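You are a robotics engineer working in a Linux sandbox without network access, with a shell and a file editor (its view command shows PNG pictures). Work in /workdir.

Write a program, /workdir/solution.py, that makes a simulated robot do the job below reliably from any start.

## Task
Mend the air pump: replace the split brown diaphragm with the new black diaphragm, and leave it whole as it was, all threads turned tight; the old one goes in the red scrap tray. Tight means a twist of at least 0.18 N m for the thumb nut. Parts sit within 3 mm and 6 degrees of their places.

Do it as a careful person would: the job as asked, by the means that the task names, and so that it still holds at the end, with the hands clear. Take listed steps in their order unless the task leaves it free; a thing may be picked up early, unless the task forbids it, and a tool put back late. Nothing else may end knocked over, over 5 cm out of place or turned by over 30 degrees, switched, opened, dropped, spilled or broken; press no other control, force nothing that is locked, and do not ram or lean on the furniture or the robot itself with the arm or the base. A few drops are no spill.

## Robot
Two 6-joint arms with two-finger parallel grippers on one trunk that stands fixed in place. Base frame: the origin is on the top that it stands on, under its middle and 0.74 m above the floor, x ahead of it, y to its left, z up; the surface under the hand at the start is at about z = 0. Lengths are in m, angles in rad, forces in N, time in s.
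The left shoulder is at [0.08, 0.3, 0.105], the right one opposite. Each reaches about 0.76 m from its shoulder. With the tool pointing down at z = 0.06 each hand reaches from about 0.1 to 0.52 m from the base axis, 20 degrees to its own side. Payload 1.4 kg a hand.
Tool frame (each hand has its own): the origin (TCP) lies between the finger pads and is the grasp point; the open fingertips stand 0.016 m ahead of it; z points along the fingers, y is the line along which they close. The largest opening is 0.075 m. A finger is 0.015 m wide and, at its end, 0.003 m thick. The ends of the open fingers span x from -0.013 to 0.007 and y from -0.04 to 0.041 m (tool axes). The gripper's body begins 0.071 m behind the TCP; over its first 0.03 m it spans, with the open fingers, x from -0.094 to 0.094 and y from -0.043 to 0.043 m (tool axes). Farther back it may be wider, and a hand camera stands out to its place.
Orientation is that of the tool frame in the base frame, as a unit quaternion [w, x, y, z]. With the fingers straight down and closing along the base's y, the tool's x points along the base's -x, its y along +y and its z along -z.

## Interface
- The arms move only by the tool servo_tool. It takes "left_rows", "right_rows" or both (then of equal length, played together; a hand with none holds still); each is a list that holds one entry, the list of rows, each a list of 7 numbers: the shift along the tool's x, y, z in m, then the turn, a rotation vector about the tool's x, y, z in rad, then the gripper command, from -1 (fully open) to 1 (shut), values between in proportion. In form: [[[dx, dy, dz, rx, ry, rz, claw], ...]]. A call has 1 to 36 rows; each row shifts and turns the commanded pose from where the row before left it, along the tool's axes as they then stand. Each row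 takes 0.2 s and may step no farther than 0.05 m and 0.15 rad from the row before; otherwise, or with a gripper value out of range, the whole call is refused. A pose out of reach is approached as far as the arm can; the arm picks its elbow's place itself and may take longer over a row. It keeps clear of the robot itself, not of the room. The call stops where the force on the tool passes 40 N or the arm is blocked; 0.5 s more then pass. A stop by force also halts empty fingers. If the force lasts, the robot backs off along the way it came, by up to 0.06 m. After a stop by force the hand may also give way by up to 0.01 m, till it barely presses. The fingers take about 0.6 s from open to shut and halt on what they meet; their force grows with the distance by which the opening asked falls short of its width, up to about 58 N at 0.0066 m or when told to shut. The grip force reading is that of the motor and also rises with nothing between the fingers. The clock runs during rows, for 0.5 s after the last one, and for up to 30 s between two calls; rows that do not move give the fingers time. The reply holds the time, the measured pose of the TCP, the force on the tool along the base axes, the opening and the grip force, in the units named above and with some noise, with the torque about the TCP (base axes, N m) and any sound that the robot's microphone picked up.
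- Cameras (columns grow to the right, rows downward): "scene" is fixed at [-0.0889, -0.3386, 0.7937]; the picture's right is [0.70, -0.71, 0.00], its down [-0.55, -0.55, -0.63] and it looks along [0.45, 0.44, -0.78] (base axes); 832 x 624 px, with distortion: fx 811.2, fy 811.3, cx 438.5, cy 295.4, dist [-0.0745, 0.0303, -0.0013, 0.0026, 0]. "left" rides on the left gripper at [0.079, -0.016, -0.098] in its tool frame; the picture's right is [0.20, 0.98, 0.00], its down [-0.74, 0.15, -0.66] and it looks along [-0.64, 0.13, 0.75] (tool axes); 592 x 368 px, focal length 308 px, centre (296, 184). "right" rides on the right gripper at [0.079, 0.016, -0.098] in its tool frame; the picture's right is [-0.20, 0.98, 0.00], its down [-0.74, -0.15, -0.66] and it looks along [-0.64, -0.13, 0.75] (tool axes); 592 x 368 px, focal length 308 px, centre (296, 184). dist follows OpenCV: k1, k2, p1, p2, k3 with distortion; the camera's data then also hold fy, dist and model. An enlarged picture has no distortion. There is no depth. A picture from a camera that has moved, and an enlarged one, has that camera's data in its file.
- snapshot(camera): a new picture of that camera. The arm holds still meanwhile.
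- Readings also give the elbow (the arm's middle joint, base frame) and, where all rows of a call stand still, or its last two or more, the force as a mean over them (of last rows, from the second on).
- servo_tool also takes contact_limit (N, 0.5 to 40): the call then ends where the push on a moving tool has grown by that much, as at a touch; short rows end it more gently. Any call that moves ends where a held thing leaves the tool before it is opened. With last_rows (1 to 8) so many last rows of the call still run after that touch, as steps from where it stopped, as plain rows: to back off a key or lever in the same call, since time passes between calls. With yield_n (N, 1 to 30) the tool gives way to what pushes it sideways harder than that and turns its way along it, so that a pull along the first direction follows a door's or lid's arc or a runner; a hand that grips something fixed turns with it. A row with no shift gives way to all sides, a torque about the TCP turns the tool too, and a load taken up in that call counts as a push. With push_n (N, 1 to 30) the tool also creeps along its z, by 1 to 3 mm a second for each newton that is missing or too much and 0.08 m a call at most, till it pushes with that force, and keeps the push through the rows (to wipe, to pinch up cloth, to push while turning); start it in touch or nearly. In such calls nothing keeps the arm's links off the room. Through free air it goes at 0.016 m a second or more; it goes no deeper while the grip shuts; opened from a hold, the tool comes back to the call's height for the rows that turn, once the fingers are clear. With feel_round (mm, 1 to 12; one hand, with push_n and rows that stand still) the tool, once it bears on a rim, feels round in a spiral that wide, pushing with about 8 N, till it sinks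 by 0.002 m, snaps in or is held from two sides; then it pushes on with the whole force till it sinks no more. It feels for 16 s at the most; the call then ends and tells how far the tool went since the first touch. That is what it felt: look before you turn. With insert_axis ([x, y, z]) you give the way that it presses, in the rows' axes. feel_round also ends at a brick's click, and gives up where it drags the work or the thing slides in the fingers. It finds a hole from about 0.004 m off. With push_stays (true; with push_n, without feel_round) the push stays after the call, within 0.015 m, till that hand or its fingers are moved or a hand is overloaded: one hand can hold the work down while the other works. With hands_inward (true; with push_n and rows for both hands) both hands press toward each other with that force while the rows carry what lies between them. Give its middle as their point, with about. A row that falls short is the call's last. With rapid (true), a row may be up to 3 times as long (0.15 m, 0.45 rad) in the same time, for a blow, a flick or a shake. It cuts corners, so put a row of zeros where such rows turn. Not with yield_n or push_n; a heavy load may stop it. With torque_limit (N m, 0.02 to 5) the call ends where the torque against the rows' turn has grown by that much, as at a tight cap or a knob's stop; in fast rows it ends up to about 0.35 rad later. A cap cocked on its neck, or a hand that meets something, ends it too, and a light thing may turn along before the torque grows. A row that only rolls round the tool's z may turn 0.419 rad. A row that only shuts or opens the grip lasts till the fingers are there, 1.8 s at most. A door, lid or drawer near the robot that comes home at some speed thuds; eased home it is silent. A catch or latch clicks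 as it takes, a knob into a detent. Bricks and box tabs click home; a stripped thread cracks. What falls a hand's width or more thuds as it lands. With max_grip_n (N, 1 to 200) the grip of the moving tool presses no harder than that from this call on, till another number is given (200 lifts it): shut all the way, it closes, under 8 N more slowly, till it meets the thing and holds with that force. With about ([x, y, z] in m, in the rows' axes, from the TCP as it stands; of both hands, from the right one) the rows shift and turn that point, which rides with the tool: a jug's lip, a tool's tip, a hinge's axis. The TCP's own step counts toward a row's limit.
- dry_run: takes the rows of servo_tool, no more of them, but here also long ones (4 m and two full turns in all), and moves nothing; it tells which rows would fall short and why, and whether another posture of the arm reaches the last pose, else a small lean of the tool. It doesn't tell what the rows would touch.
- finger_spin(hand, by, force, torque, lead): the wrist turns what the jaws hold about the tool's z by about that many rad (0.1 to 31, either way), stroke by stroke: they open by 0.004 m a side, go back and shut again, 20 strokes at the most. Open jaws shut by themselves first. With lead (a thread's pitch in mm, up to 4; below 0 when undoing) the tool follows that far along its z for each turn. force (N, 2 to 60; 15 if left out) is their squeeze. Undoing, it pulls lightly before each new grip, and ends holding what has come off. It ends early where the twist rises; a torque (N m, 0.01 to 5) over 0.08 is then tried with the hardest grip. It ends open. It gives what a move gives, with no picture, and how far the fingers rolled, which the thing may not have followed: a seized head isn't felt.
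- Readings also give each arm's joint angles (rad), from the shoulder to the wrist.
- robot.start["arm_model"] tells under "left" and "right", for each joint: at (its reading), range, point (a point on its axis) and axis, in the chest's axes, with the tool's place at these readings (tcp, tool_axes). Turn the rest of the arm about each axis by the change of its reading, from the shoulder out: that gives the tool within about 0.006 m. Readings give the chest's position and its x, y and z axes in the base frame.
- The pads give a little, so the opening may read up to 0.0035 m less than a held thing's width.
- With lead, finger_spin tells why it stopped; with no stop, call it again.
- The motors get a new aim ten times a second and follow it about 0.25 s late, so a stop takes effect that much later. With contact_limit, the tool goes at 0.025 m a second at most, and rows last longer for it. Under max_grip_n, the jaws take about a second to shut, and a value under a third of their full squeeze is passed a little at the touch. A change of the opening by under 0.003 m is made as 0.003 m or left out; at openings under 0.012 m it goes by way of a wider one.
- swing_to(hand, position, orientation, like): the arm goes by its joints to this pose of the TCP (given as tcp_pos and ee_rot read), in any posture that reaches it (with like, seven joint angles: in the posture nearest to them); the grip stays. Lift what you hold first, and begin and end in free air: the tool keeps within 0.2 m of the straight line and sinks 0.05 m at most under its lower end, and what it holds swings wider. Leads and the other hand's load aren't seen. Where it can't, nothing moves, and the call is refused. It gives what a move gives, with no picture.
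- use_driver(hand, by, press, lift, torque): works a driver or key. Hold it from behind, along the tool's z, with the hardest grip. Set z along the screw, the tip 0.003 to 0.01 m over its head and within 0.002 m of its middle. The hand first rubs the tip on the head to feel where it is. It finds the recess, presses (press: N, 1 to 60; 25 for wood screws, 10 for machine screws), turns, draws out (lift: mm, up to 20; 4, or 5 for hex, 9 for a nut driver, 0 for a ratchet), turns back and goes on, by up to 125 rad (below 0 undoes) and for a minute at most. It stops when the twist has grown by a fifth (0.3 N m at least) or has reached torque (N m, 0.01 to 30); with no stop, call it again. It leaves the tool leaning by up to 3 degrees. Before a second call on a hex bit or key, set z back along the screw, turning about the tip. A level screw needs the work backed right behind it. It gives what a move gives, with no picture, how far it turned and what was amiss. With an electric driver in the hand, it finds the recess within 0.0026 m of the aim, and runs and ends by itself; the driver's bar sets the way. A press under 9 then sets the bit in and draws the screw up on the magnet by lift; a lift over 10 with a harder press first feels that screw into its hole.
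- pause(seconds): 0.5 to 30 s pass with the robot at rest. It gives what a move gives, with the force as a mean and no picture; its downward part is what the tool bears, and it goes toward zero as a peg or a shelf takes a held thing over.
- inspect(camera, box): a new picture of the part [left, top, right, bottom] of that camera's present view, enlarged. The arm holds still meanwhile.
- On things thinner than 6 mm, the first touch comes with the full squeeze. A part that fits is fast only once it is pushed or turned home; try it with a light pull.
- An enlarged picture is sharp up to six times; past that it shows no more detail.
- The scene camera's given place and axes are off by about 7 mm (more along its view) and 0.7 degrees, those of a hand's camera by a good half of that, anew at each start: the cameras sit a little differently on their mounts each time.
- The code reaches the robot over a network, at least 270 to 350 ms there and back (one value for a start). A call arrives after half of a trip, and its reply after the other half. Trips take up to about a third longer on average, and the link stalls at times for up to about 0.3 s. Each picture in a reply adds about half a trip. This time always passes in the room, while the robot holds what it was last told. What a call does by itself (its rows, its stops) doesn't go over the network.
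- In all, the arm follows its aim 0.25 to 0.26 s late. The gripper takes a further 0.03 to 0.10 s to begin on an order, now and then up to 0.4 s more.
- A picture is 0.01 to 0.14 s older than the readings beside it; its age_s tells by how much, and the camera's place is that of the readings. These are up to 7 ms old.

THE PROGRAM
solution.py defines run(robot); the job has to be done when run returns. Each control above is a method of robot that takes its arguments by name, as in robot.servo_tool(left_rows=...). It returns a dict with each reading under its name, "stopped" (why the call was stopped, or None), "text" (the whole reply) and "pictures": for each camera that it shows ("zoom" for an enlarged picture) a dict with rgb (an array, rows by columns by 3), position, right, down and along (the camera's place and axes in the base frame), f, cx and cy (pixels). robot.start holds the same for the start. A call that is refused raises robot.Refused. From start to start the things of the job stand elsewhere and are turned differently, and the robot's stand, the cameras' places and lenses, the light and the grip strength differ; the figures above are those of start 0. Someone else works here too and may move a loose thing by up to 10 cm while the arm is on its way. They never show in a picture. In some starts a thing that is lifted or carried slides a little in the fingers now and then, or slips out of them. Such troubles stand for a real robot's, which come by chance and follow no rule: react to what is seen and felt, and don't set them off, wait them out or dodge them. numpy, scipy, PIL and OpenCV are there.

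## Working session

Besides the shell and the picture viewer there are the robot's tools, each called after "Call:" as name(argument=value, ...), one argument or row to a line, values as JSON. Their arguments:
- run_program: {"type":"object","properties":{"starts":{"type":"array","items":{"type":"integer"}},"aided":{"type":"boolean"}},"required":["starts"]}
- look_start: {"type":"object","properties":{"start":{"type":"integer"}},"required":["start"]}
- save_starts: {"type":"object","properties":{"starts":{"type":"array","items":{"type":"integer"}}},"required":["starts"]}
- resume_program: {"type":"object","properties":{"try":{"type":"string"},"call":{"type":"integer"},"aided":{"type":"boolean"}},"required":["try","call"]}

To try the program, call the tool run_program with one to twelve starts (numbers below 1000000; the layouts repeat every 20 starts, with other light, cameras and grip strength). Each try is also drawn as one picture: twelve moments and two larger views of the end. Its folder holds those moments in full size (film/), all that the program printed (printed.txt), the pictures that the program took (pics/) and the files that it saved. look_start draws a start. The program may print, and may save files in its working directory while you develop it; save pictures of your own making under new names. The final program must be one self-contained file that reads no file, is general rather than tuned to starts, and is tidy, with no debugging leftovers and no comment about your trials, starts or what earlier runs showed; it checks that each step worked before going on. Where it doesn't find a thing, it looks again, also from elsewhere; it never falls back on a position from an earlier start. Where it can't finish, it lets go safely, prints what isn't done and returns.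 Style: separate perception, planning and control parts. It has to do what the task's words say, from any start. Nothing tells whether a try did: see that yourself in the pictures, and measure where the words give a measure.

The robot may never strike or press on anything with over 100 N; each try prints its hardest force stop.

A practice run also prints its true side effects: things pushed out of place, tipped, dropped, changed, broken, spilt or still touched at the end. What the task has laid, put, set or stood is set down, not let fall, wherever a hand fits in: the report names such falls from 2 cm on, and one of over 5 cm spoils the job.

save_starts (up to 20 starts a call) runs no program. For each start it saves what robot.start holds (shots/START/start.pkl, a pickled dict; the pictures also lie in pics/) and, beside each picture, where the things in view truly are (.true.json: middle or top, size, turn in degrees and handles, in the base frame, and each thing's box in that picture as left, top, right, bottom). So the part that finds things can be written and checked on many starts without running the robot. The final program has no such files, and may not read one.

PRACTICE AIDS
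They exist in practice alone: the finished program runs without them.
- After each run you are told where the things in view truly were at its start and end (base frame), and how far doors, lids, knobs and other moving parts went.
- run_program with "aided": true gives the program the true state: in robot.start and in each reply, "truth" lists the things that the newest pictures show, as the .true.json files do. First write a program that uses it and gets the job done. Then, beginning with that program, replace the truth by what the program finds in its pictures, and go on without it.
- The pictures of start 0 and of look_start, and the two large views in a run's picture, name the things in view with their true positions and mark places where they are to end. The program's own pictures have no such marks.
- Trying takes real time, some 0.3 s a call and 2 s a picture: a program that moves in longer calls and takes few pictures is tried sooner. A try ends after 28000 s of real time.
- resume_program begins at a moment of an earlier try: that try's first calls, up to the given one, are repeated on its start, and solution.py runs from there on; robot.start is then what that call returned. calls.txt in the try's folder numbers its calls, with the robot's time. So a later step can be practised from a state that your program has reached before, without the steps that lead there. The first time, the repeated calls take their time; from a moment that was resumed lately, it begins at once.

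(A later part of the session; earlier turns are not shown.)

```bash
cd /workdir && cat src/22_board* src/25_fingers* src/30_parts* src/32_find*
```

```text
# ======================================================================================
# Perception: the board
# ======================================================================================

BOARD_CORNERS = np.c_[np.array([(-1, -1), (1, -1), (1, 1), (-1, 1)]) * BOARD_HALF, np.full(4, BOARD_TOP)]
BOARD_RIM = [Wire(list(zip(BOARD_CORNERS, np.roll(BOARD_CORNERS, 1, 0))))]


def find_board(view):
    """The board's pose in a picture from afar, as the greyer rectangle on the table, and how well its rim shows."""
    cell, gap, best = 4 * MM, 2, (-np.inf, None)
    colour = cv2.GaussianBlur(view.rgb.astype(np.float32), (0, 0), 1.5) + 10
    greyness = np.log(colour[..., 2] / colour[..., 0])
    x, y = np.meshgrid(np.arange(-0.8, 0.8, cell), np.arange(-0.4, 0.4, cell), indexing="ij")
    half = np.round(BOARD_HALF / cell).astype(int)
    for yaw in np.arange(-115, -64, 1.5) * DEG:
        plane = flat(0.33, 0, BOARD_TOP, yaw)
        uv = view.project(apply(plane, np.dstack([x, y, 0 * x])))
        top, score = np.where(view.shows(uv), sample(greyness, uv), np.nan), 0
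        for axis, side in product((0, 1), (-1, 1)):
            rise = np.clip(np.nan_to_num(np.roll(top, side * gap, axis) - np.roll(top, -side * gap, axis)), -0.1, 0.3)
            line = np.ones((1, 2 * half[1]) if axis == 0 else (2 * half[0], 1))
            score += np.roll(cv2.filter2D(rise, -1, line, borderType=cv2.BORDER_CONSTANT), -side * half[axis], axis)
        peak = np.unravel_index(score.argmax(), score.shape)
        best = max(best, (score[peak], plane @ flat(x[peak], y[peak], -BOARD_TOP)), key=lambda result: result[0])
    spread = [10 * MM] * 3 + [0.012, 0.012, 0.03]
    fit = Fit([view], BOARD_RIM, best[1], spread, reaches=(8, 6, 4, 3, 2, 1.5, 1, 1))
    return fit.pose, fit.support


def count_squares(view, board):
    """Shifts a view that is registered to the grid by whole squares till the board's rim fits, if that is clear."""
    shifts = [board @ flat(x * GRID_PITCH, y * GRID_PITCH) for x, y in product((-1, 0, 1), repeat=2)]
    found = np.array([Fit([view], BOARD_RIM, shift, [1 * MM] * 2 + [0] * 4, reaches=(2, 1.5, 1)).found for shift in shifts])
    second, first = found.argsort()[-2:]
    if found[first] < found[second] + 15:
        return False
    view.pose = board @ inv(shifts[first]) @ view.pose
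    return True


# ======================================================================================
# Perception: the hand's own fingers
# ======================================================================================

# A finger's outline in the tool's frame, with y counted outward from its pad.
FINGER = np.array([(-66, 3.2, -50), (-4.5, -0.5, 16), (5.2, 0, 16), (5.4, 2.8, 16), (6, 7.5, -12), (6, 24.4, -52),
                   (7, 25, -65), (6, 0, -65), (-80, 3, -65), (-80, 25, -65)]) * MM
FINGER_FACES = [(8, 1, 2, 7), (2, 3, 4, 5, 6, 7), (6, 7, 8, 9)]
FINGER_EDGES = [(0, 1), (2, 3), (3, 4), (4, 5)]
FINGERTIP = 16 * MM
OPEN = 75 * MM


def fingers(gap):
    return [(FINGER + [0, gap / 2, 0]) * [1, side, 1] for side in (-1, 1)]


def finger_mask(view, tool, gap, margin):
    """The pixels that the gripper covers."""
    mask = np.zeros(view.rgb.shape[:2], np.uint8)
    faces = [finger[list(face)] for finger in fingers(gap) for face in FINGER_FACES]
    faces.append(np.array([(12, -60, -66), (12, 60, -66), (-60, 60, -75), (-60, -60, -75)]) * MM)
    for face in faces:
        cv2.fillPoly(mask, [np.round(view.project(apply(tool, face))).astype(np.int32)], 1)
    return cv2.dilate(mask, cv2.getStructuringElement(cv2.MORPH_ELLIPSE, (2 * margin + 1,) * 2))


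def fit_mount(views, given):
    """The camera's true pose in the tool's frame, from the empty fingers' outlines, and how well they fit."""
    def shapes(view):
        return [Wire([finger[list(edge)] for finger in fingers(view.gap) for edge in FINGER_EDGES])]

    views = [copy(view) for view in views]
    for view in views:
        view.pose, view.covered = given, np.zeros_like(view.covered)
    starts = [flat(x * MM, y * MM, z * MM) for x in (-5, 0, 5) for y in (-4, 0, 4) for z in (-6, 0, 6)]
    spread = [5 * MM] * 3 + [0.006] * 3
    start = max((Fit(views[:1], shapes, np.eye(4), spread, start=start, reaches=(5, 3, 2, 1)) for start in starts),
                key=lambda fit: fit.support).pose
    fit = Fit(views, shapes, np.eye(4), spread, start=start)
    return inv(fit.pose) @ given, fit.support


# ======================================================================================
# Perception: the parts, in millimetres, each with its origin under its middle
# ======================================================================================

BLACK = (-5.0, -0.95), (-0.15, 0.15), (-0.16, 0.22)
BLUE = (-3.0, -0.15), (-0.5, -0.08), (0.05, 0.45)
BRASS = (-2.6, 0.3), (0.05, 0.55), (-2.5, -0.55)
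BROWN = (-3.0, -0.25), (0.19, 0.6), (-0.45, -0.03)
RED = (-2.4, 0.2), (0.45, 2.0), (-0.3, 0.25)
TAN = (-3.0, -0.3), (0.13, 0.48), (-0.62, -0.2)

BLOCK = [Box((-77.5, -27.7, 0), (77.5, 27.7, 21))]
STUDS = [Cylinder(x, 3, 22, 66) for x in (-66, 66)] + [Cylinder(x, 2, 67) for x in (-66, 66)]
STUD = [Cylinder(0, 3, 1, 8), Cylinder(0, 2, 9)]
WORKS = [Cylinder(-44, 6, 22, 38), Cylinder(-44, 2.7, 38, 48), Box((22, -19, 22), (52, 19, 30)),
         Box((27, -10, 30), (47, 10, 34))]
BOSS = [Cylinder(-12, 10.5, 22, 29.5), Cylinder(-12, 9.1, 31)]
CUP = [Cylinder(0, 13.9, 0, 12), Cylinder(0, 2.5, 12, 25), Cylinder(0, 1.5, 26)]
BAR = [Box((-50, -9, 0), (30, 9, 8)), Cylinder(-41, 3.3, 8), Cylinder(-9, 3.3, 8)]
MAGNET = [Box((30, -9, 0), (50, 9, 9))]
HOOD = [Box((-77.7, -27.9, 0), (77.7, 27.9, 35.6)), Cylinder(-66, 3.7, 36), Cylinder(66, 3.7, 36)]
KNOB = [Cylinder(0, 7.5, 0, 5), Cylinder(0, 12.4, 5, 16), Cylinder(0, 3.1, 16)]
DISH = [Box((-42, -42, 0), (42, 42, 4))] + [Placed(Box((42, -45, 0), (45, 45, 22)), flat(yaw=k * np.pi / 2))
                                             for k in range(4)]


@dataclass(eq=False)
class Kind:
    """How a part looks and how it is handled."""
    patches: dict  # its shapes by colour; the first colour is the one that is searched for
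    period: float  # the turn after which it looks the same again; 0 if it is round
    tilts: tuple = (0,)  # at which it may lie
    pinch: tuple = (0, 0, 0)  # the point between the pads
    width: float = 0
    grip: float = 0
    entry: float = 0  # the height over its seat at which its holes meet their pins
    rise: float = 0  # the height over its seat at which it is clear of the pump

    @cached_property
    def footprint(self):
        return np.unique(edge_points(sum(self.patches.values(), []), 0.012).round(3) * [1, 1, 0], axis=0)


NUT = Kind({BRASS: KNOB}, 0, (0, 90 * DEG, np.pi), (0, 0, 10.5 * MM), 25 * MM, 30, 9 * MM, 22 * MM)
COVER = Kind({BROWN: HOOD}, np.pi, (0,), (0, 0, 20 * MM), 56 * MM, 20, 12 * MM, 54 * MM)
LEVER = Kind({BLACK: MAGNET, None: BAR}, 2 * np.pi, (0,), (15 * MM, 0, 4 * MM), 18 * MM, 20, 11 * MM, 35 * MM)
NEW = Kind({BLACK: CUP}, 0, (0, 28 * DEG, 90 * DEG, 131 * DEG), (0, 0, 6 * MM), 28 * MM, 15, 9 * MM, 35 * MM)
OLD = replace(NEW, patches={TAN: CUP})
TRAY = Kind({RED: DISH}, np.pi / 2)
CHASSIS = Kind({BLUE: BLOCK}, 2 * np.pi)


class Part:
    """A thing that lies at a pose, sits on the pump, or is in a hand; `seat` is its place on the pump."""

    def __init__(self, name, kind, seat=None):
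        self.name, self.kind, self.seat = name, kind, seat
        self.pose, self.sits, self.lost, self.examined = None, None, False, False

    @property
    def patches(self):
        return self.kind.patches

    @property
    def shapes(self):
        return [shape for shapes in self.kind.patches.values() for shape in shapes]

    @property
    def period(self):
        return self.kind.period

    def place(self, pose):
        """Takes a new pose, or among those that look the same the one that is turned least from the last."""
        if self.period:
            pose = pose @ flat(yaw=-self.period * np.round(wrap(yaw_of(pose) - yaw_of(self.pose)) / self.period))
        self.pose, self.sits, self.lost = pose, None, False

    def resting(self, x, y, level, yaw, tilt=0.0):
        pose = flat(x, y, 0, yaw) @ frame(rot([0, tilt, 0]))
        return raised(pose, level - apply(pose, edge_points(self.shapes))[:, 2].min())


class Bench:
    """What is known of the board and the things on it."""

    def __init__(self, board):
        self.board = board
        self.nuts = [Part(f"thumb nut {k + 1}", NUT, flat(x * MM, 0, 58 * MM)) for k, x in enumerate((-66, 66))]
        self.cover = Part("cover", COVER, flat(z=22 * MM))
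        self.lever = Part("lever", LEVER, flat(-3 * MM, 0, 38 * MM))
        self.old = Part("old diaphragm", OLD, flat(-12 * MM, 0, 22 * MM))
        self.new = Part("new diaphragm", NEW, self.old.seat)
        self.tray = Part("scrap tray", TRAY)
        self.pump = Pump(self)
        self.parts = [*self.nuts, self.cover, self.lever, self.old, self.new, self.tray, self.pump]
        for part in self.parts[:5]:
            part.sits = part.seat
        for part in self.parts[5:]:
            part.pose, part.lost = board, True

    def pose_of(self, part):
        return part.pose if part.sits is None else self.pump.pose @ part.sits

    def turn_round(self):
        """Takes the pump's other end for the one with the coil."""
        self.pump.pose = self.pump.pose @ flat(yaw=np.pi)
        for part in (*self.nuts, self.cover):
            part.seat = flat(yaw=np.pi) @ part.seat

    def things(self, *left_out):
        """The shapes of each other thing whose place is known."""
        return [placed(part.shapes_without(left_out) if part is self.pump else part.shapes, part.pose)
                for part in self.parts if part not in left_out and part.sits is None and not part.lost]

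    def others(self, *left_out):
        return [shape for shapes in self.things(*left_out) for shape in shapes]

    def level(self, point, carriers=True):
        """The height of what something small would lie on at this point."""
        top = 58 * MM if self.pump.closed else 22 * MM
        for carrier, half, height in ((self.pump, (78, 28), top), (self.tray, (42, 42), 4 * MM)):
            if carriers and not carrier.lost:
                if (np.abs(apply(inv(carrier.pose), point)[:2]) < np.array(half) * MM).all():
                    return BOARD_TOP + height
        return BOARD_TOP if (np.abs(apply(inv(self.board), point)[:2]) < BOARD_HALF).all() else 0.0


class Pump(Part):
    """The chassis with whatever sits on it."""

    def __init__(self, bench):
        super().__init__("pump", CHASSIS)
        self.bench = bench

    @property
    def closed(self):
        return self.bench.cover.sits is not None

    @property
    def patches(self):
        return {BROWN: placed(HOOD, self.bench.cover.sits)} if self.closed else self.kind.patches

    @property
    def period(self):
        return np.pi if self.closed else self.kind.period

    @property
    def shapes(self):
        return self.shapes_without(())

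    def shapes_without(self, left_out):
        bench, inside = self.bench, not self.closed or self.bench.cover in left_out
        members = [part for part in bench.nuts + [bench.cover] + inside * [bench.lever, bench.old, bench.new]
                   if part.sits is not None and part not in left_out]
        return (BLOCK + STUDS + inside * WORKS + (inside and bench.old.sits is bench.new.sits is None) * BOSS
                + [shape for part in members for shape in placed(part.shapes, part.sits)])


# ======================================================================================
# Perception: finding the parts
# ======================================================================================

class Likeness:
    """Tells how well the pixels of a part's colours fill its outline at a pose, and end there."""

    def __init__(self, view, part, others):
        self.view, self.shapes, self.others = view, part.shapes, others
        self.patches = [(view.match(colour), shapes, edge_points(shapes, 12 * MM))
                        for colour, shapes in part.patches.items() if colour]
        self.taken = view.mask(edge_points([shape], 12 * MM) for shape in others)

    def __call__(self, pose):
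        """The likeness, and the share of the part that shows."""
        view, results = self.view, []
        camera = inv(pose) @ view.pose
        for match, shapes, points in self.patches:
            uv = view.project(apply(pose, points))
            pad = 0.2 * np.ptp(uv, axis=0).min() + 1
            uv = uv.min(0) - pad + np.mgrid[0:1:26j, 0:1:26j].reshape(2, -1).T * (np.ptp(uv, axis=0) + 2 * pad)
            rays = view.rays(uv) @ camera[:3, :3].T
            depths = hits(camera[:3, 3], rays, shapes)
            inside = np.isfinite(depths) & (depths < hits(camera[:3, 3], rays, self.shapes) + 1e-6)
            coloured = sample(match, uv)
            counts = view.shows(uv, 0) & ((sample(self.taken, uv) == 0) | inside & (coloured > 0.5))
            union = np.maximum(coloured, inside)[counts].sum()
            results.append(((coloured * inside)[counts].sum() / max(union, 1), inside[counts].sum() / max(inside.sum(), 1)))
        return np.mean(results, axis=0)

    def score(self, pose):
        likeness, shown = self(pose)
        return likeness * min(1, 0.4 + shown)

    def climb(self, pose, turning):
        """The pose nearby on the same level that is most alike."""
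        best = self.score(pose)
        for size in np.array([4, 4, 2, 2, 1, 1]) * np.ptp(self.patches[0][2], axis=0).max() / 25:
            for axis, sign in product((0, 1, 5)[:2 + turning], (-1, 1)):
                trial = nudged(pose, np.eye(6)[axis] * sign * (size if axis < 2 else min(20 * size, 0.2)))
                score = self.score(trial)
                if score > best:
                    pose, best = trial, score
        return pose


class Sighting:
    """A part's pose, fitted to views from a guess, and how much speaks for it."""

    def __init__(self, judges, guess, spread=None, start=None):
        if spread is None:
            spread = [3 * MM] * 3 + [0.15] * 3 if tilt_of(guess) > 0.1 else [3 * MM, 3 * MM, 0, 0, 0, 0.04]
        fit = Fit([judge.view for judge in judges], judges[0].shapes, guess, spread, judges[0].others, start)
        self.pose, self.support, self.found = fit.pose, fit.support, fit.found
        likeness, shown = np.array([judge(fit.pose) for judge in judges]).T
        self.likeness, self.shown = likeness @ shown / max(shown.sum(), 1e-6), shown.max()
        self.score = (self.likeness + self.support) * min(1, 0.4 + self.shown)
        alike = self.likeness > 0.4 and self.support > 0.25 and self.likeness + self.support > 0.9 and self.found > 10
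        self.good = alike or self.support > 0.6 and self.found > 100


def judges_of(views, part, bench):
    others = bench.others(part)
    return [Likeness(view, part, others) for view in views]


def best_of(sightings):
    return max((sighting for sighting in sightings if sighting and sighting.good), key=lambda s: s.score, default=None)


def blobs(view, part, bench, taken):
    """The middles of the patches of a part's colour that are of about its size and lie on or near the board."""
    colour, shapes = next(iter(part.patches.items()))
    mask = cv2.morphologyEx(((view.match(colour) > 0.5) & (view.covered == 0)).astype(np.uint8),
                            cv2.MORPH_OPEN, np.ones((3, 3), np.uint8))
    _, _, stats, middles = cv2.connectedComponentsWithStats(mask)
    points, found = edge_points(shapes), []
    for area, middle in zip(stats[1:, cv2.CC_STAT_AREA], middles[1:]):
        spot = view.on_plane(middle, BOARD_TOP + points[:, 2].mean())
        x, y, _ = apply(inv(bench.board), spot)
        expected = np.ptp(points, axis=0)[:2].prod() * (view.f / norm(spot - view.eye)) ** 2
        if abs(x) < BOARD_HALF[0] + 0.12 and -0.15 - BOARD_HALF[1] < y < BOARD_HALF[1] + 0.04:
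            if 0.15 < area / expected < 4:
                found.append((abs(np.log(area / expected)) + float(sample(taken, middle[None])[0]), middle))
    return [middle for _, middle in sorted(found, key=lambda entry: entry[0])[:5]]


def guesses(view, part, bench, pixel):
    """The poses at which a part could lie with its first patch at this pixel."""
    points = edge_points(next(iter(part.patches.values())))
    centre = (points.min(0) + points.max(0)) / 2 if part.period else part.kind.pinch
    levels = BOARD_TOP + np.array([-9, 0, 4, 22, 58]) * MM
    for tilt in part.kind.tilts:
        lying = part.resting(0, 0, 0, 0, tilt)
        period = part.period or (2 * np.pi if 0 < tilt < np.pi else 0.1)
        for level in levels:
            spot = view.on_plane(pixel, level + apply(lying, centre)[2])
            if abs(bench.level(spot, not part.period) - level) < 1 * MM:
                for yaw in np.arange(0, period, 15 * DEG if part.period else 30 * DEG):
                    pose = flat(z=level, yaw=yaw) @ lying
                    yield flat(*(spot - apply(pose, centre))[:2]) @ pose


def search(views, part, bench):
    """The best sighting of a part anywhere in the first view, judged by all views."""
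    judges, ranked = judges_of(views, part, bench), []

    def promise(pose):
        score = np.mean([judge.score(pose) for judge in judges])
        if None in part.patches:
            return score / 2 + Fit(views[:1], part.shapes, pose, [2 * MM] * 2 + [0] * 3 + [0.1], reaches=(4, 2, 1)).support
        return score + 0.1 * (tilt_of(pose) < 0.1)

    for pixel in blobs(views[0], part, bench, judges[0].taken):
        poses = [(promise(pose), pose) for pose in guesses(views[0], part, bench, pixel)]
        ranked += sorted(poses, key=lambda entry: -entry[0])[:5]
    sightings = []
    for score, pose in sorted(ranked, key=lambda entry: -entry[0])[:7]:
        if score > 0.25:
            turning = None not in part.patches and bool(part.period or tilt_of(pose) > 0.1)
            sighting = Sighting(judges, judges[0].climb(pose, turning))
            if not part.period:
                sighting.score -= 0.7 * sighting.support + 0.03 * (tilt_of(sighting.pose) > 0.2)
            sightings += [sighting] * bool(sighting.shown > 0.35 and sighting.support > 0.4 and sighting.found > 14)
    return best_of(sightings)


def sight_seated(views, part, bench):
    """The best sighting of a part on its pins, at any height."""
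    guess = raised(bench.pump.pose @ part.seat, 3 * MM)
    spread = [0.7 * MM, 0.7 * MM, 8 * MM, 0.01, 0.07, 0.015] if part.period else [0.5 * MM, 0.5 * MM, 8 * MM, 0.02, 0.02, 0]
    judges = judges_of(views, part, bench)
    return best_of(Sighting(judges, guess, spread, raised(guess, dz * MM)) for dz in (-3, 0.5, 4, 8))


def sight_held(views, part, tool, grasp, gap, slipped):
    """A sighting of a held part, whose pose is that of the tool moved by as much as the part has slid."""
    squash = np.diag([1, gap / part.kind.width if gap < 0.88 * part.kind.width else 1, 1, 1])
    held = copy(part)
    held.kind = replace(part.kind, patches={colour: placed(shapes, squash @ grasp) for colour, shapes in part.patches.items()})
    judges = [Likeness(view, held, []) for view in views]
    if not slipped:
        return Sighting(judges, tool, [0.5 * MM, 0.7 * MM, 2 * MM, 0.01, 0.02, 0.015])
    spread = [3 * MM, 0.7 * MM, 5 * MM, 0.01, 0.15, 0.015]
    slides = (0, 4, 0), (0, 8, 0), (-3, 2, 0), (3, 2, 0), (0, 0, 0.15), (0, 0, -0.15), (0, 2, 0.35), (0, 2, -0.35)
    starts = [Sighting(judges[:1], tool, spread, moved(tool, np.array([x * MM, 0, z * MM, 0, swing, 0])))
              for x, z, swing in slides]
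    return Sighting(judges, tool, spread, max(starts, key=lambda sighting: sighting.score).pose)


def sight_stud(views, nut, bench):
    """The nut's seat on the pump, from its stud, beside which the cover has some play."""
    seat = bench.pump.pose @ nut.seat
    fit = Fit(views, STUD, seat, [1 * MM] * 2 + [0] * 4, placed(nut.shapes, nut.pose), reaches=(8, 6, 4, 3, 2, 1.5, 1))
    return inv(bench.pump.pose) @ fit.pose if fit.support > 0.3 and fit.found > 10 else nut.seat


def pump_stays_down(view, bench, nut):
    """Whether the pump stands as it did, rather than hanging by one end from a nut that is being lifted."""
    pose, side = bench.pump.pose, np.sign(nut.seat[0, 3])
    hanging = pose @ about(np.array([-side * 0.078, 0, 0]), [0, -side * 0.06, 0])
    down, up = (Fit([view], bench.pump.shapes, guess, [1 * MM] * 2 + [0] * 3 + [0.005], placed(nut.shapes, nut.pose))
                for guess in (pose, hanging))
    return down.found > up.found


def covers(view, part, footprint, bench):
    """Whether a part's colour shows on a patch of the board where nothing is known to be."""
    known = view.mask(edge_points([shape], 0.012) for shape in bench.others())
    patch = (view.mask([footprint]) > 0) & (known == 0) & (view.covered == 0)
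    return patch.sum() > 50 and view.match(next(iter(part.patches)))[patch].mean() > 0.15


def lies_in_tray(bench, part):
    middle = apply(inv(bench.tray.pose) @ part.pose, part.kind.pinch)
    return part.sits is None and np.abs(middle[:2]).max() < 0.035 and middle[2] < 0.022
```

```bash
cd /workdir && cat src/40_kin* src/42_clear* src/45_plan*
```

```text
# ======================================================================================
# Planning: the arm's kinematics and how far its true pose lies from its readings
# ======================================================================================

class Kinematics:
    """A yaw joint, three parallel pitch joints, and a wrist whose last two axes meet."""
    MARGINS = np.array([0.05, 0.05, 0.10, 0.10, 0.10, 0.06])
    STIFFNESS = np.array([80.0, 80, 80, 10, 10, 10])

    def __init__(self, model, chest):
        self.used = [i for i, axis in enumerate(model["axis"]) if any(axis)]
        self.at = np.array(model["at"])[self.used]
        self.axes = np.array([unit(model["axis"][i]) for i in self.used]) @ chest[:3, :3].T
        self.points = apply(chest, np.array(model["point"])[self.used])
        self.low, self.high = np.array(model["range"])[self.used].T
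        u, _, vt = np.linalg.svd(np.array(model["tool_axes"]).T)
        self.tool = chest @ frame(u @ vt, model["tcp"])
        a, p = self.axes, self.points
        self.wrist = p[5] + a[5] * ((p[4] - p[5]) @ a[5])
        self.wrist_in_tool = apply(inv(self.tool), self.wrist)
        self.base = p[0]

    def chain(self, q):
        """Joint axes, points on them and the tool's pose."""
        T, axes, points = np.eye(4), [], []
        for axis, point, angle in zip(self.axes, self.points, q - self.at):
            axes.append(T[:3, :3] @ axis)
            points.append(apply(T, point))
            T = T @ about(point, axis * angle)
        return np.array(axes), np.array(points), T @ self.tool

    def forward(self, q):
        return self.chain(q)[2]

    def inverse(self, T):
        """Joint angles with the elbow up, and the least room that a joint has left (below 0: out of reach)."""
        a, p = self.axes, self.points
        normal, d = a[1], np.zeros(6)
        d[0] = angle_about(a[0], self.wrist - p[0], apply(T, self.wrist_in_tool) - p[0])
        T = about(p[0], -a[0] * d[0]) @ T
        turn = T[:3, :3] @ self.tool[:3, :3].T
        roll_axis = turn @ a[5]
        d[4] = ((np.arcsin(np.clip(roll_axis @ normal, -1, 1)) - np.arcsin(a[5] @ normal))
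                * np.sign(np.cross(a[4], a[5]) @ normal))
        pitch = angle_about(normal, rot(a[4] * d[4]) @ a[5], roll_axis)
        d[5] = rotvec(rot(-a[4] * d[4]) @ rot(-normal * pitch) @ turn) @ a[5]
        reach = apply(T, self.wrist_in_tool) + rot(normal * pitch) @ (p[3] - self.wrist) - p[1]
        upper, fore = p[2] - p[1], p[3] - p[2]
        cosine = (reach @ reach - upper @ upper - fore @ fore) / (2 * norm(upper) * norm(fore))
        bent = angle_about(normal, upper, fore)
        d[2] = np.sign(bent) * np.arccos(np.clip(cosine, -1, 1)) - bent
        d[1] = angle_about(normal, upper + rot(normal * d[2]) @ fore, reach)
        d[3] = pitch - d[1] - d[2]
        q = self.at + d
        q[5] = wrap(q[5])
        room = (np.minimum(q - self.low, self.high - q) - self.MARGINS).min()
        return q, min(room, 3 * (0.97 - cosine))

    def loaded(self, T, force, point):
        """The aim at which the soft joints, with the tool held at T, exert a force at a point."""
        q = self.inverse(T)[0]
        axes, points, _ = self.chain(q)
        return self.forward(q + np.cross(axes, apply(T, point) - points) @ force / self.STIFFNESS)


class PoseError:
    """Learns, from looks at the grid, the twist between the tool's read pose and its true one.

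    A Kalman filter over joint offsets, joint sag and small offsets at the base and at the tool;
    what the last look leaves unexplained is applied near the pose where it was taken.
    """
    MEAN = np.r_[0, -0.007, 0.01, 0.015, 0, 0, -0.02, -0.035, -0.05, np.zeros(12)]
    SPREAD = np.r_[[0.025] * 6, [0.02] * 3, [0.014] * 2, 0.003, [0.007] * 2, 0.02, [0.001] * 3, [0.006] * 3]
    SCATTER = np.r_[[0.6 * MM] * 3, [0.003] * 3]

    def __init__(self, kinematics):
        self.kinematics = kinematics
        self.state, self.covariance = self.MEAN.copy(), np.diag(self.SPREAD ** 2)
        self.last = None

    def terms(self, read):
        axes, points, _ = self.kinematics.chain(self.kinematics.inverse(read)[0])
        tcp, R, zero = read[:3, 3], read[:3, :3], np.zeros((3, 3))
        joints = np.r_[np.cross(axes, tcp - points).T, axes.T]
        levers = np.cross(axes, apply(read, [-0.044, 0, -0.1]) - points)[:, 2]
        base = np.block([[np.eye(3), np.cross(np.eye(3), tcp - [0.3, 0, 0]).T], [zero, np.eye(3)]])
        return np.c_[joints, (joints * levers)[:, 1:4], base, np.block([[R, zero], [zero, R]])]

    def twist(self, read):
        twist = self.terms(read) @ self.state
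        if self.last is not None:
            apart = difference(self.last[0], read)
            twist += self.last[1] * np.exp(-(norm(apart[:3]) / 0.12) ** 2 - (norm(apart[3:]) / 0.9) ** 2)
        return twist

    def true(self, read):
        return nudged(read, self.twist(read))

    def read(self, true):
        read = true
        for _ in range(2):
            read = nudged(true, -self.twist(read))
        return read

    def doubt(self, read):
        A = self.terms(read)
        return A @ self.covariance @ A.T + np.diag(self.SCATTER ** 2)

    def learn(self, read, true, covariance):
        A, twist = self.terms(read), difference(read, true)
        gain = self.covariance @ A.T @ inv(self.doubt(read) + covariance)
        self.state = self.state + gain @ (twist - A @ self.state)
        self.covariance = self.covariance - gain @ A @ self.covariance
        self.last = read, twist - A @ self.state


class Arm:
    """One arm's model, in terms of the tool's true pose."""

    def __init__(self, side, start):
        self.side = side
        self.kinematics = Kinematics(start["arm_model"][side], frame(np.array(start["chest axes"]).T, start["chest position"]))
        self.error = PoseError(self.kinematics)
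        self.mount = np.eye(4)

    @property
    def base(self):
        return self.kinematics.base * [1, 1, 0]

    def azimuth(self, point):
        return np.arctan2(point[1] - self.base[1], point[0] - self.base[0])

    def room(self, pose):
        return self.kinematics.inverse(self.error.read(pose))[1]

    def swing(self, start, goal):
        """Poses from start to goal with the joints turning evenly."""
        a, b = (self.kinematics.inverse(self.error.read(pose))[0] for pose in (start, goal))
        count = int(np.abs(b - a).max() / 0.1) + 1
        return [self.error.true(self.kinematics.forward(a + (b - a) * k / count)) for k in range(1, count)] + [goal]

    def limbs(self, read):
        """Clouds of points round the arm's links, with the tool at a read pose."""
        joints = self.kinematics.chain(self.kinematics.inverse(read)[0])[1]
        spine = np.r_[[self.base], joints[1:4], apply(read, [self.kinematics.wrist_in_tool, (-0.04, 0, -0.1)])]
        ball = np.array([unit(corner) for corner in product((-1, 0, 1), repeat=3)]) * 0.06
        return [np.r_[a + ball, b + ball] for a, b in zip(spine, spine[1:])]


# ======================================================================================
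# Planning: keeping clear
# ======================================================================================

AMPLE = 0.03
CRUISE = 0.095


class Hull(Wire):
    """The solid between two rectangles (x0, x1, y0, y1, z), in millimetres."""

    def __init__(self, *rectangles):
        near, far = (np.array([(x0, y0, z), (x1, y0, z), (x1, y1, z), (x0, y1, z)]) * MM
                     for x0, x1, y0, y1, z in rectangles)
        super().__init__([*zip(near, far), *zip(near, np.roll(near, 1, 0)), *zip(far, np.roll(far, 1, 0))])
        planes = np.unique(ConvexHull(np.r_[near, far]).equations.round(9), axis=0)
        self.normals, self.offsets = planes[:, :3], -planes[:, 3]


class Solid:
    """Convex shapes with points on their edges."""

    def __init__(self, shapes, step=6 * MM):
        self.shapes = [shape for shape in shapes if shape.normals is not None]
        self.points = edge_points(self.shapes, step)
        self.low, self.high = self.points.min(0) - AMPLE, self.points.max(0) + AMPLE

    def distances(self, points):
        near, result = ((points > self.low) & (points < self.high)).all(1), np.full(len(points), np.inf)
        if near.any():
            result[near] = np.min([(points[near] @ shape.normals.T - shape.offsets).max(1) for shape in self.shapes], 0)
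        return result


@cache
def gripper(side, gap_mm):
    shapes, half, camera = [], gap_mm / 2, -16 if side == "left" else 16
    for sign in (-1, 1):
        tip, knee, root = ((back, front, sign * half, sign * (half + thickness), z) for back, front, thickness, z in
                           ((-4.5, 5.5, 3, 16), (-29, 6, 7.5, -12), (-88, 7, 26, -71)))
        shapes += [Hull(tip, knee), Hull(knee, root)]
    width = max(43, half + 26)
    return Solid(shapes + [Box((-94, -width, -101), (8, width, -71)), Box((8, camera - 15, -118), (96, camera + 15, -84)),
                           Box((-82, -38, -215), (-6, 38, -101))])


def headroom(body, tool, obstacles):
    """The room round a hand's body, beyond a margin that grows away from the fingertips."""
    def margins(points):
        return 0.07 * norm(points - UP * FINGERTIP, axis=1)

    points, margin = apply(tool, body.points), margins(body.points)
    room = min(AMPLE, (points[:, 2] - margin).min())
    for obstacle in obstacles:
        if (obstacle.low < points.max(0)).all() and (obstacle.high > points.min(0)).all():
            theirs = apply(inv(tool), obstacle.points)
            room = min(room, (obstacle.distances(points) - margin).min(), (body.distances(theirs) - margins(theirs)).min())
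    return room


def surroundings(bench, arms, *left_out):
    """The board, the leaflet that leans back behind it, the robot's feet and the things on the board."""
    board, leaflet = Box((-300, -145, 0), (300, 145, 9)), Hull((-300, 300, 160, 400, 0), (-300, 300, 350, 400, 265))
    feet = [placed([Box((-40, -95, 0), (40, 95, 8)), Cylinder(0, 48, 0, 150)], flat(*arm.base)) for arm in arms]
    return ([Solid(placed([shape], bench.board), 0.1) for shape in (board, leaflet)]
            + [Solid(shapes, 0.02) for shapes in feet + [[Cylinder(0, 62, 0, 150)]]]
            + [Solid(shapes) for shapes in bench.things(*left_out)])


def lifted(arm, body, tool, height):
    """The pose raised till the body is above a height, and leaned outward as far as the arm needs for that."""
    axis = rot(UP * arm.azimuth(tool[:3, 3])) @ [0, -1, 0]
    for lean in np.arange(0, 60, 3) * DEG:
        pose = nudged(tool, np.r_[ZERO, axis * lean])
        pose = raised(pose, max(0, height - apply(pose, body.points)[:, 2].min()))
        if arm.room(pose) > 0:
            return pose
    return None


def route(arm, body, start, goal, obstacles):
    """The legs of a clear way, each a list of poses: straight on if it is short, else up, across and down."""
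    tight = min(5 * MM, headroom(body, start, obstacles), headroom(body, goal, obstacles)) - 2 * MM
    twist, direct = difference(start, goal), between(start, goal, 0.015, 0.1)
    if norm(twist[:3]) < 0.07 and norm(twist[3:]) < 0.6:
        if all(headroom(body, pose, obstacles) > tight and arm.room(pose) > -0.04 for pose in direct):
            return [direct]
    for height in CRUISE + np.arange(5) * 0.02:
        a, b = (lifted(arm, body, pose, height) for pose in (start, goal))
        if a is not None and b is not None:
            legs = between(start, a, 0.02, 0.12), arm.swing(a, b), between(b, goal, 0.02, 0.12)
            if all(headroom(body, pose, obstacles) > need for leg, need in zip(legs, (tight, 4 * MM, tight)) for pose in leg):
                return legs
    raise Trouble(f"there is no clear way for the {arm.side} hand")


# ======================================================================================
# Planning: where the hands look from, take the parts and put them
# ======================================================================================

PLAY = 16 * MM  # how much wider than a part the fingers open
HEADINGS = np.arange(24) * 15 * DEG
SIGHT = np.dstack([*np.mgrid[-0.8:0.8:7j, -0.55:0.25:5j], np.ones((7, 5))]).reshape(-1, 3)


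def rest_pose(arm):
    return pointing_down(arm.base + [0.22, 0, 0.175], 0, 22 * DEG)


def outlook(arm, tool, board):
    """The share of the hand's picture that the board fills."""
    camera = inv(board) @ tool @ arm.mount
    rays = SIGHT @ camera[:3, :3].T
    ground = camera[:3, 3] + rays * camera[2, 3] / np.maximum(-rays[:, 2:], 1e-3)
    return (np.abs(ground[:, :2]) < BOARD_HALF).all(1).mean()


def awkwardness(arm, tool, board):
    return np.arccos(np.clip(-tool[2, 2], -1, 1)) / (20 * DEG) + 3 * max(0, 0.7 - outlook(arm, tool, board))


def vantages(arm, point, board, obstacles, back=0.03):
    """Poses from which the hand's camera sees a point, the best first."""
    body, options = gripper(arm.side, 75), []
    for heading in HEADINGS:
        tool = lifted(arm, body, pointing_down(point - rot(UP * heading) @ [back, 0, 0], heading), CRUISE + 0.01)
        if tool is not None and headroom(body, tool, obstacles) > 5 * MM:
            options.append((awkwardness(arm, tool, board), tool))
    return [tool for _, tool in sorted(options, key=lambda option: option[0])]


def two_sides(tools):
    """The best of these vantages, and the best one that looks from another side."""
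    if not tools:
        raise Trouble("a place is out of the hand's sight")
    return tools[:1] + [tool for tool in tools if tool[:2, 0] @ tools[0][:2, 0] < 0.3][:1]


def corner_vantages(arm, board):
    """Poses from which the hand's camera sees the grid together with the board's end on the arm's side."""
    end = np.sign(apply(inv(board), arm.base)[0])
    for inset, turn in ((0.02, 55), (0.06, 30), (0.0, 85), (0.1, 10)):
        tool = board @ pointing_down([end * (BOARD_HALF[0] - inset), -0.03, 0], (90 + end * turn) * DEG)
        tool = lifted(arm, gripper(arm.side, 75), tool, CRUISE + 0.015)
        if tool is not None:
            yield tool


def look_spot(arm, part):
    """The point nearest to a part that the arm reaches with ease."""
    way = (part.pose[:3, 3] - arm.base) * [1, 1, 0]
    return arm.base + unit(way) * min(norm(way), 0.42)


def grasp_of(kind, lean, heading=0.0):
    """The part's pose in the frame of a tool that pinches it without the fingertips passing its underside."""
    beyond = 7 * MM
    if abs(lean) < 60 * DEG:
        beyond = min(beyond, (kind.pinch[2] - 2 * MM - 4 * MM * abs(np.sin(lean))) / np.cos(lean))
    return inv(pointing_down(kind.pinch, heading, lean) @ flat(z=beyond - FINGERTIP))


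def is_upright(pose):
    return tilt_of(pose) < 10 * DEG


def grasps_of(part, pose):
    if not is_upright(pose) and not part.period:
        leans = tilt_of(pose) + np.array([-40, -34, -27, -18, -8, 0, 12, 25]) * DEG
        return [grasp_of(part.kind, sign * lean) for sign in (1, -1) for lean in leans]
    return [grasp_of(part.kind, lean * DEG, heading) for lean in (0, 6, -6, 12, -12, 19, -19, 27, -27)
            for heading in ((0, np.pi) if part.period else (0,))]


def spins(part, pose):
    """The poses that are as good as this one; a tilted round part is taken with the fingers closing level."""
    if part.period:
        return [pose]
    level = np.arctan2(pose[2, 1], pose[2, 0])
    return [pose @ flat(yaw=yaw) for yaw in (HEADINGS if is_upright(pose) else (level, level + np.pi))]


@dataclass
class Reach:
    """A hand's pose at a part's pose."""
    cost: float
    pose: np.ndarray
    tool: np.ndarray


def choose(arm, part, grasp, options, rise, board, obstacles, slack=0.0):
    """The best of the part's poses, given with costs, that the hand can come down to with this grasp.

    The hand may be stopped as much as `slack` above it.
    """
    body, best = gripper(arm.side, int(min(part.kind.width + PLAY, OPEN) / MM)), None
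    reaches = [Reach(cost, pose, pose @ inv(grasp)) for cost, pose in options]
    reaches = [reach for reach in reaches if reach.tool[2, 2] < -0.7 and norm(reach.tool[:3, 3] - arm.base) < 0.62]
    for reach in reaches:
        reach.cost += awkwardness(arm, reach.tool, board)
    for reach in sorted(reaches, key=lambda reach: reach.cost):
        if best and reach.cost > best.cost:
            break
        room = arm.room(raised(reach.tool, rise))
        room = min(room, arm.room(reach.tool)) if room > 0 else room
        reach.cost += 8 * max(0, 0.15 - room)
        if room > 0 and (not best or reach.cost < best.cost):
            if all(headroom(body, raised(reach.tool, dz), obstacles) > 0 for dz in (slack, rise / 2, rise)):
                best = reach
    return best


class Goal:
    """The poses, with costs, that a part is to be brought to, and how far above them it comes straight down."""

    def __init__(self, options, rise=0.025):
        self.options, self.rise = options, rise


def seat_goal(bench, part):
    return Goal([(0, pose) for pose in spins(part, bench.pump.pose @ part.seat)], part.kind.rise)


def tray_goal(bench, part):
    spots = [(norm(xy) / 20, bench.tray.pose @ flat(*np.array(xy) * MM, 4 * MM)) for xy in product((-12, 0, 12), repeat=2)]
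    return Goal([(cost, pose) for cost, spot in spots for pose in spins(part, spot)], 0.03)


def parking_cost(bench, part, pose, things):
    """How badly a place suits a part that is to wait there; infinite if it is off the board or touches something."""
    footprint = apply(pose, part.kind.footprint)
    gap = things.query(footprint[:, :2])[0].min()
    rim = (BOARD_HALF - np.abs(apply(inv(bench.board), footprint)[:, :2])).min()
    if gap < 0.02 or rim < 0.005 or bench.level(pose[:3, 3]) != BOARD_TOP:
        return np.inf
    apart = norm(pose[:2, 3] - bench.pump.pose[:2, 3])
    return 60 * max(0, 0.05 - gap) + 30 * max(0, 0.03 - rim) + 15 * max(0, 0.15 - apart) + apart


def ground_plan(bench, part):
    return cKDTree(edge_points(bench.others(part))[:, :2])


def parking_goal(bench, part, users):
    """Free places on the board that these arms reach well."""
    things, options = ground_plan(bench, part), []
    for x, y in product(np.arange(-0.27, 0.271, 0.03), np.arange(-0.11, 0.111, 0.0275)):
        spot = apply(bench.board, [x, y, BOARD_TOP])
        spans = [norm(spot - arm.base) for arm in users]
        if max(spans) < 0.46 and min(spans) > 0.16:
            poses = [flat(*spot, yaw) for yaw in HEADINGS[::2] + yaw_of(bench.board)]
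            costs = [parking_cost(bench, part, pose, things) for pose in (poses[:6] if part.period else poses[:1])]
            options += [(costs[k % len(costs)] + 12 * max(0, max(spans) - 0.3), pose) for k, pose in enumerate(poses)]
    return Goal(sorted((option for option in options if option[0] < np.inf), key=lambda option: option[0])[:240])


def righting_goal(parking, part, grasp):
    """Parking places, with a tilted part turned as far upright as the hand can lean."""
    lean, options = np.arctan2(grasp[2, 0], -grasp[2, 2]), []
    for tilt in np.unique(np.maximum(abs(lean) - np.array([40, 34, 26, 14, 0]) * DEG, 0)):
        lying = part.resting(0, 0, 0, 0, np.sign(lean) * tilt)
        options += [(cost + tilt / (6 * DEG), pose @ lying) for cost, pose in parking.options[:96]]
    return Goal(options)


@dataclass
class Transfer:
    cost: float
    arm: Arm
    grasp: np.ndarray
    pick: Reach


def plan_transfer(arms, part, goal_for, bench, obstacles, current=None):
    """The hand and the grasp that serve best for taking a part and bringing it to its goal, if any do."""
    pose, best = bench.pose_of(part), None
    rise = 0.03 if part.sits is None else max(0.03, part.kind.rise)
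    picks = [(arm, grasp, choose(arm, part, grasp, [(0.4 * (arm is not current), spun) for spun in spins(part, pose)],
                                 rise, bench.board, obstacles)) for arm in arms for grasp in grasps_of(part, pose)]
    for arm, grasp, pick in sorted((entry for entry in picks if entry[2]), key=lambda entry: entry[2].cost):
        if best and pick.cost > best.cost:
            break
        goal = goal_for(arm, grasp)
        place = choose(arm, part, grasp, goal.options, goal.rise, bench.board, obstacles)
        if place and (not best or pick.cost + place.cost < best.cost):
            best = Transfer(pick.cost + place.cost, arm, grasp, pick)
    return best
```

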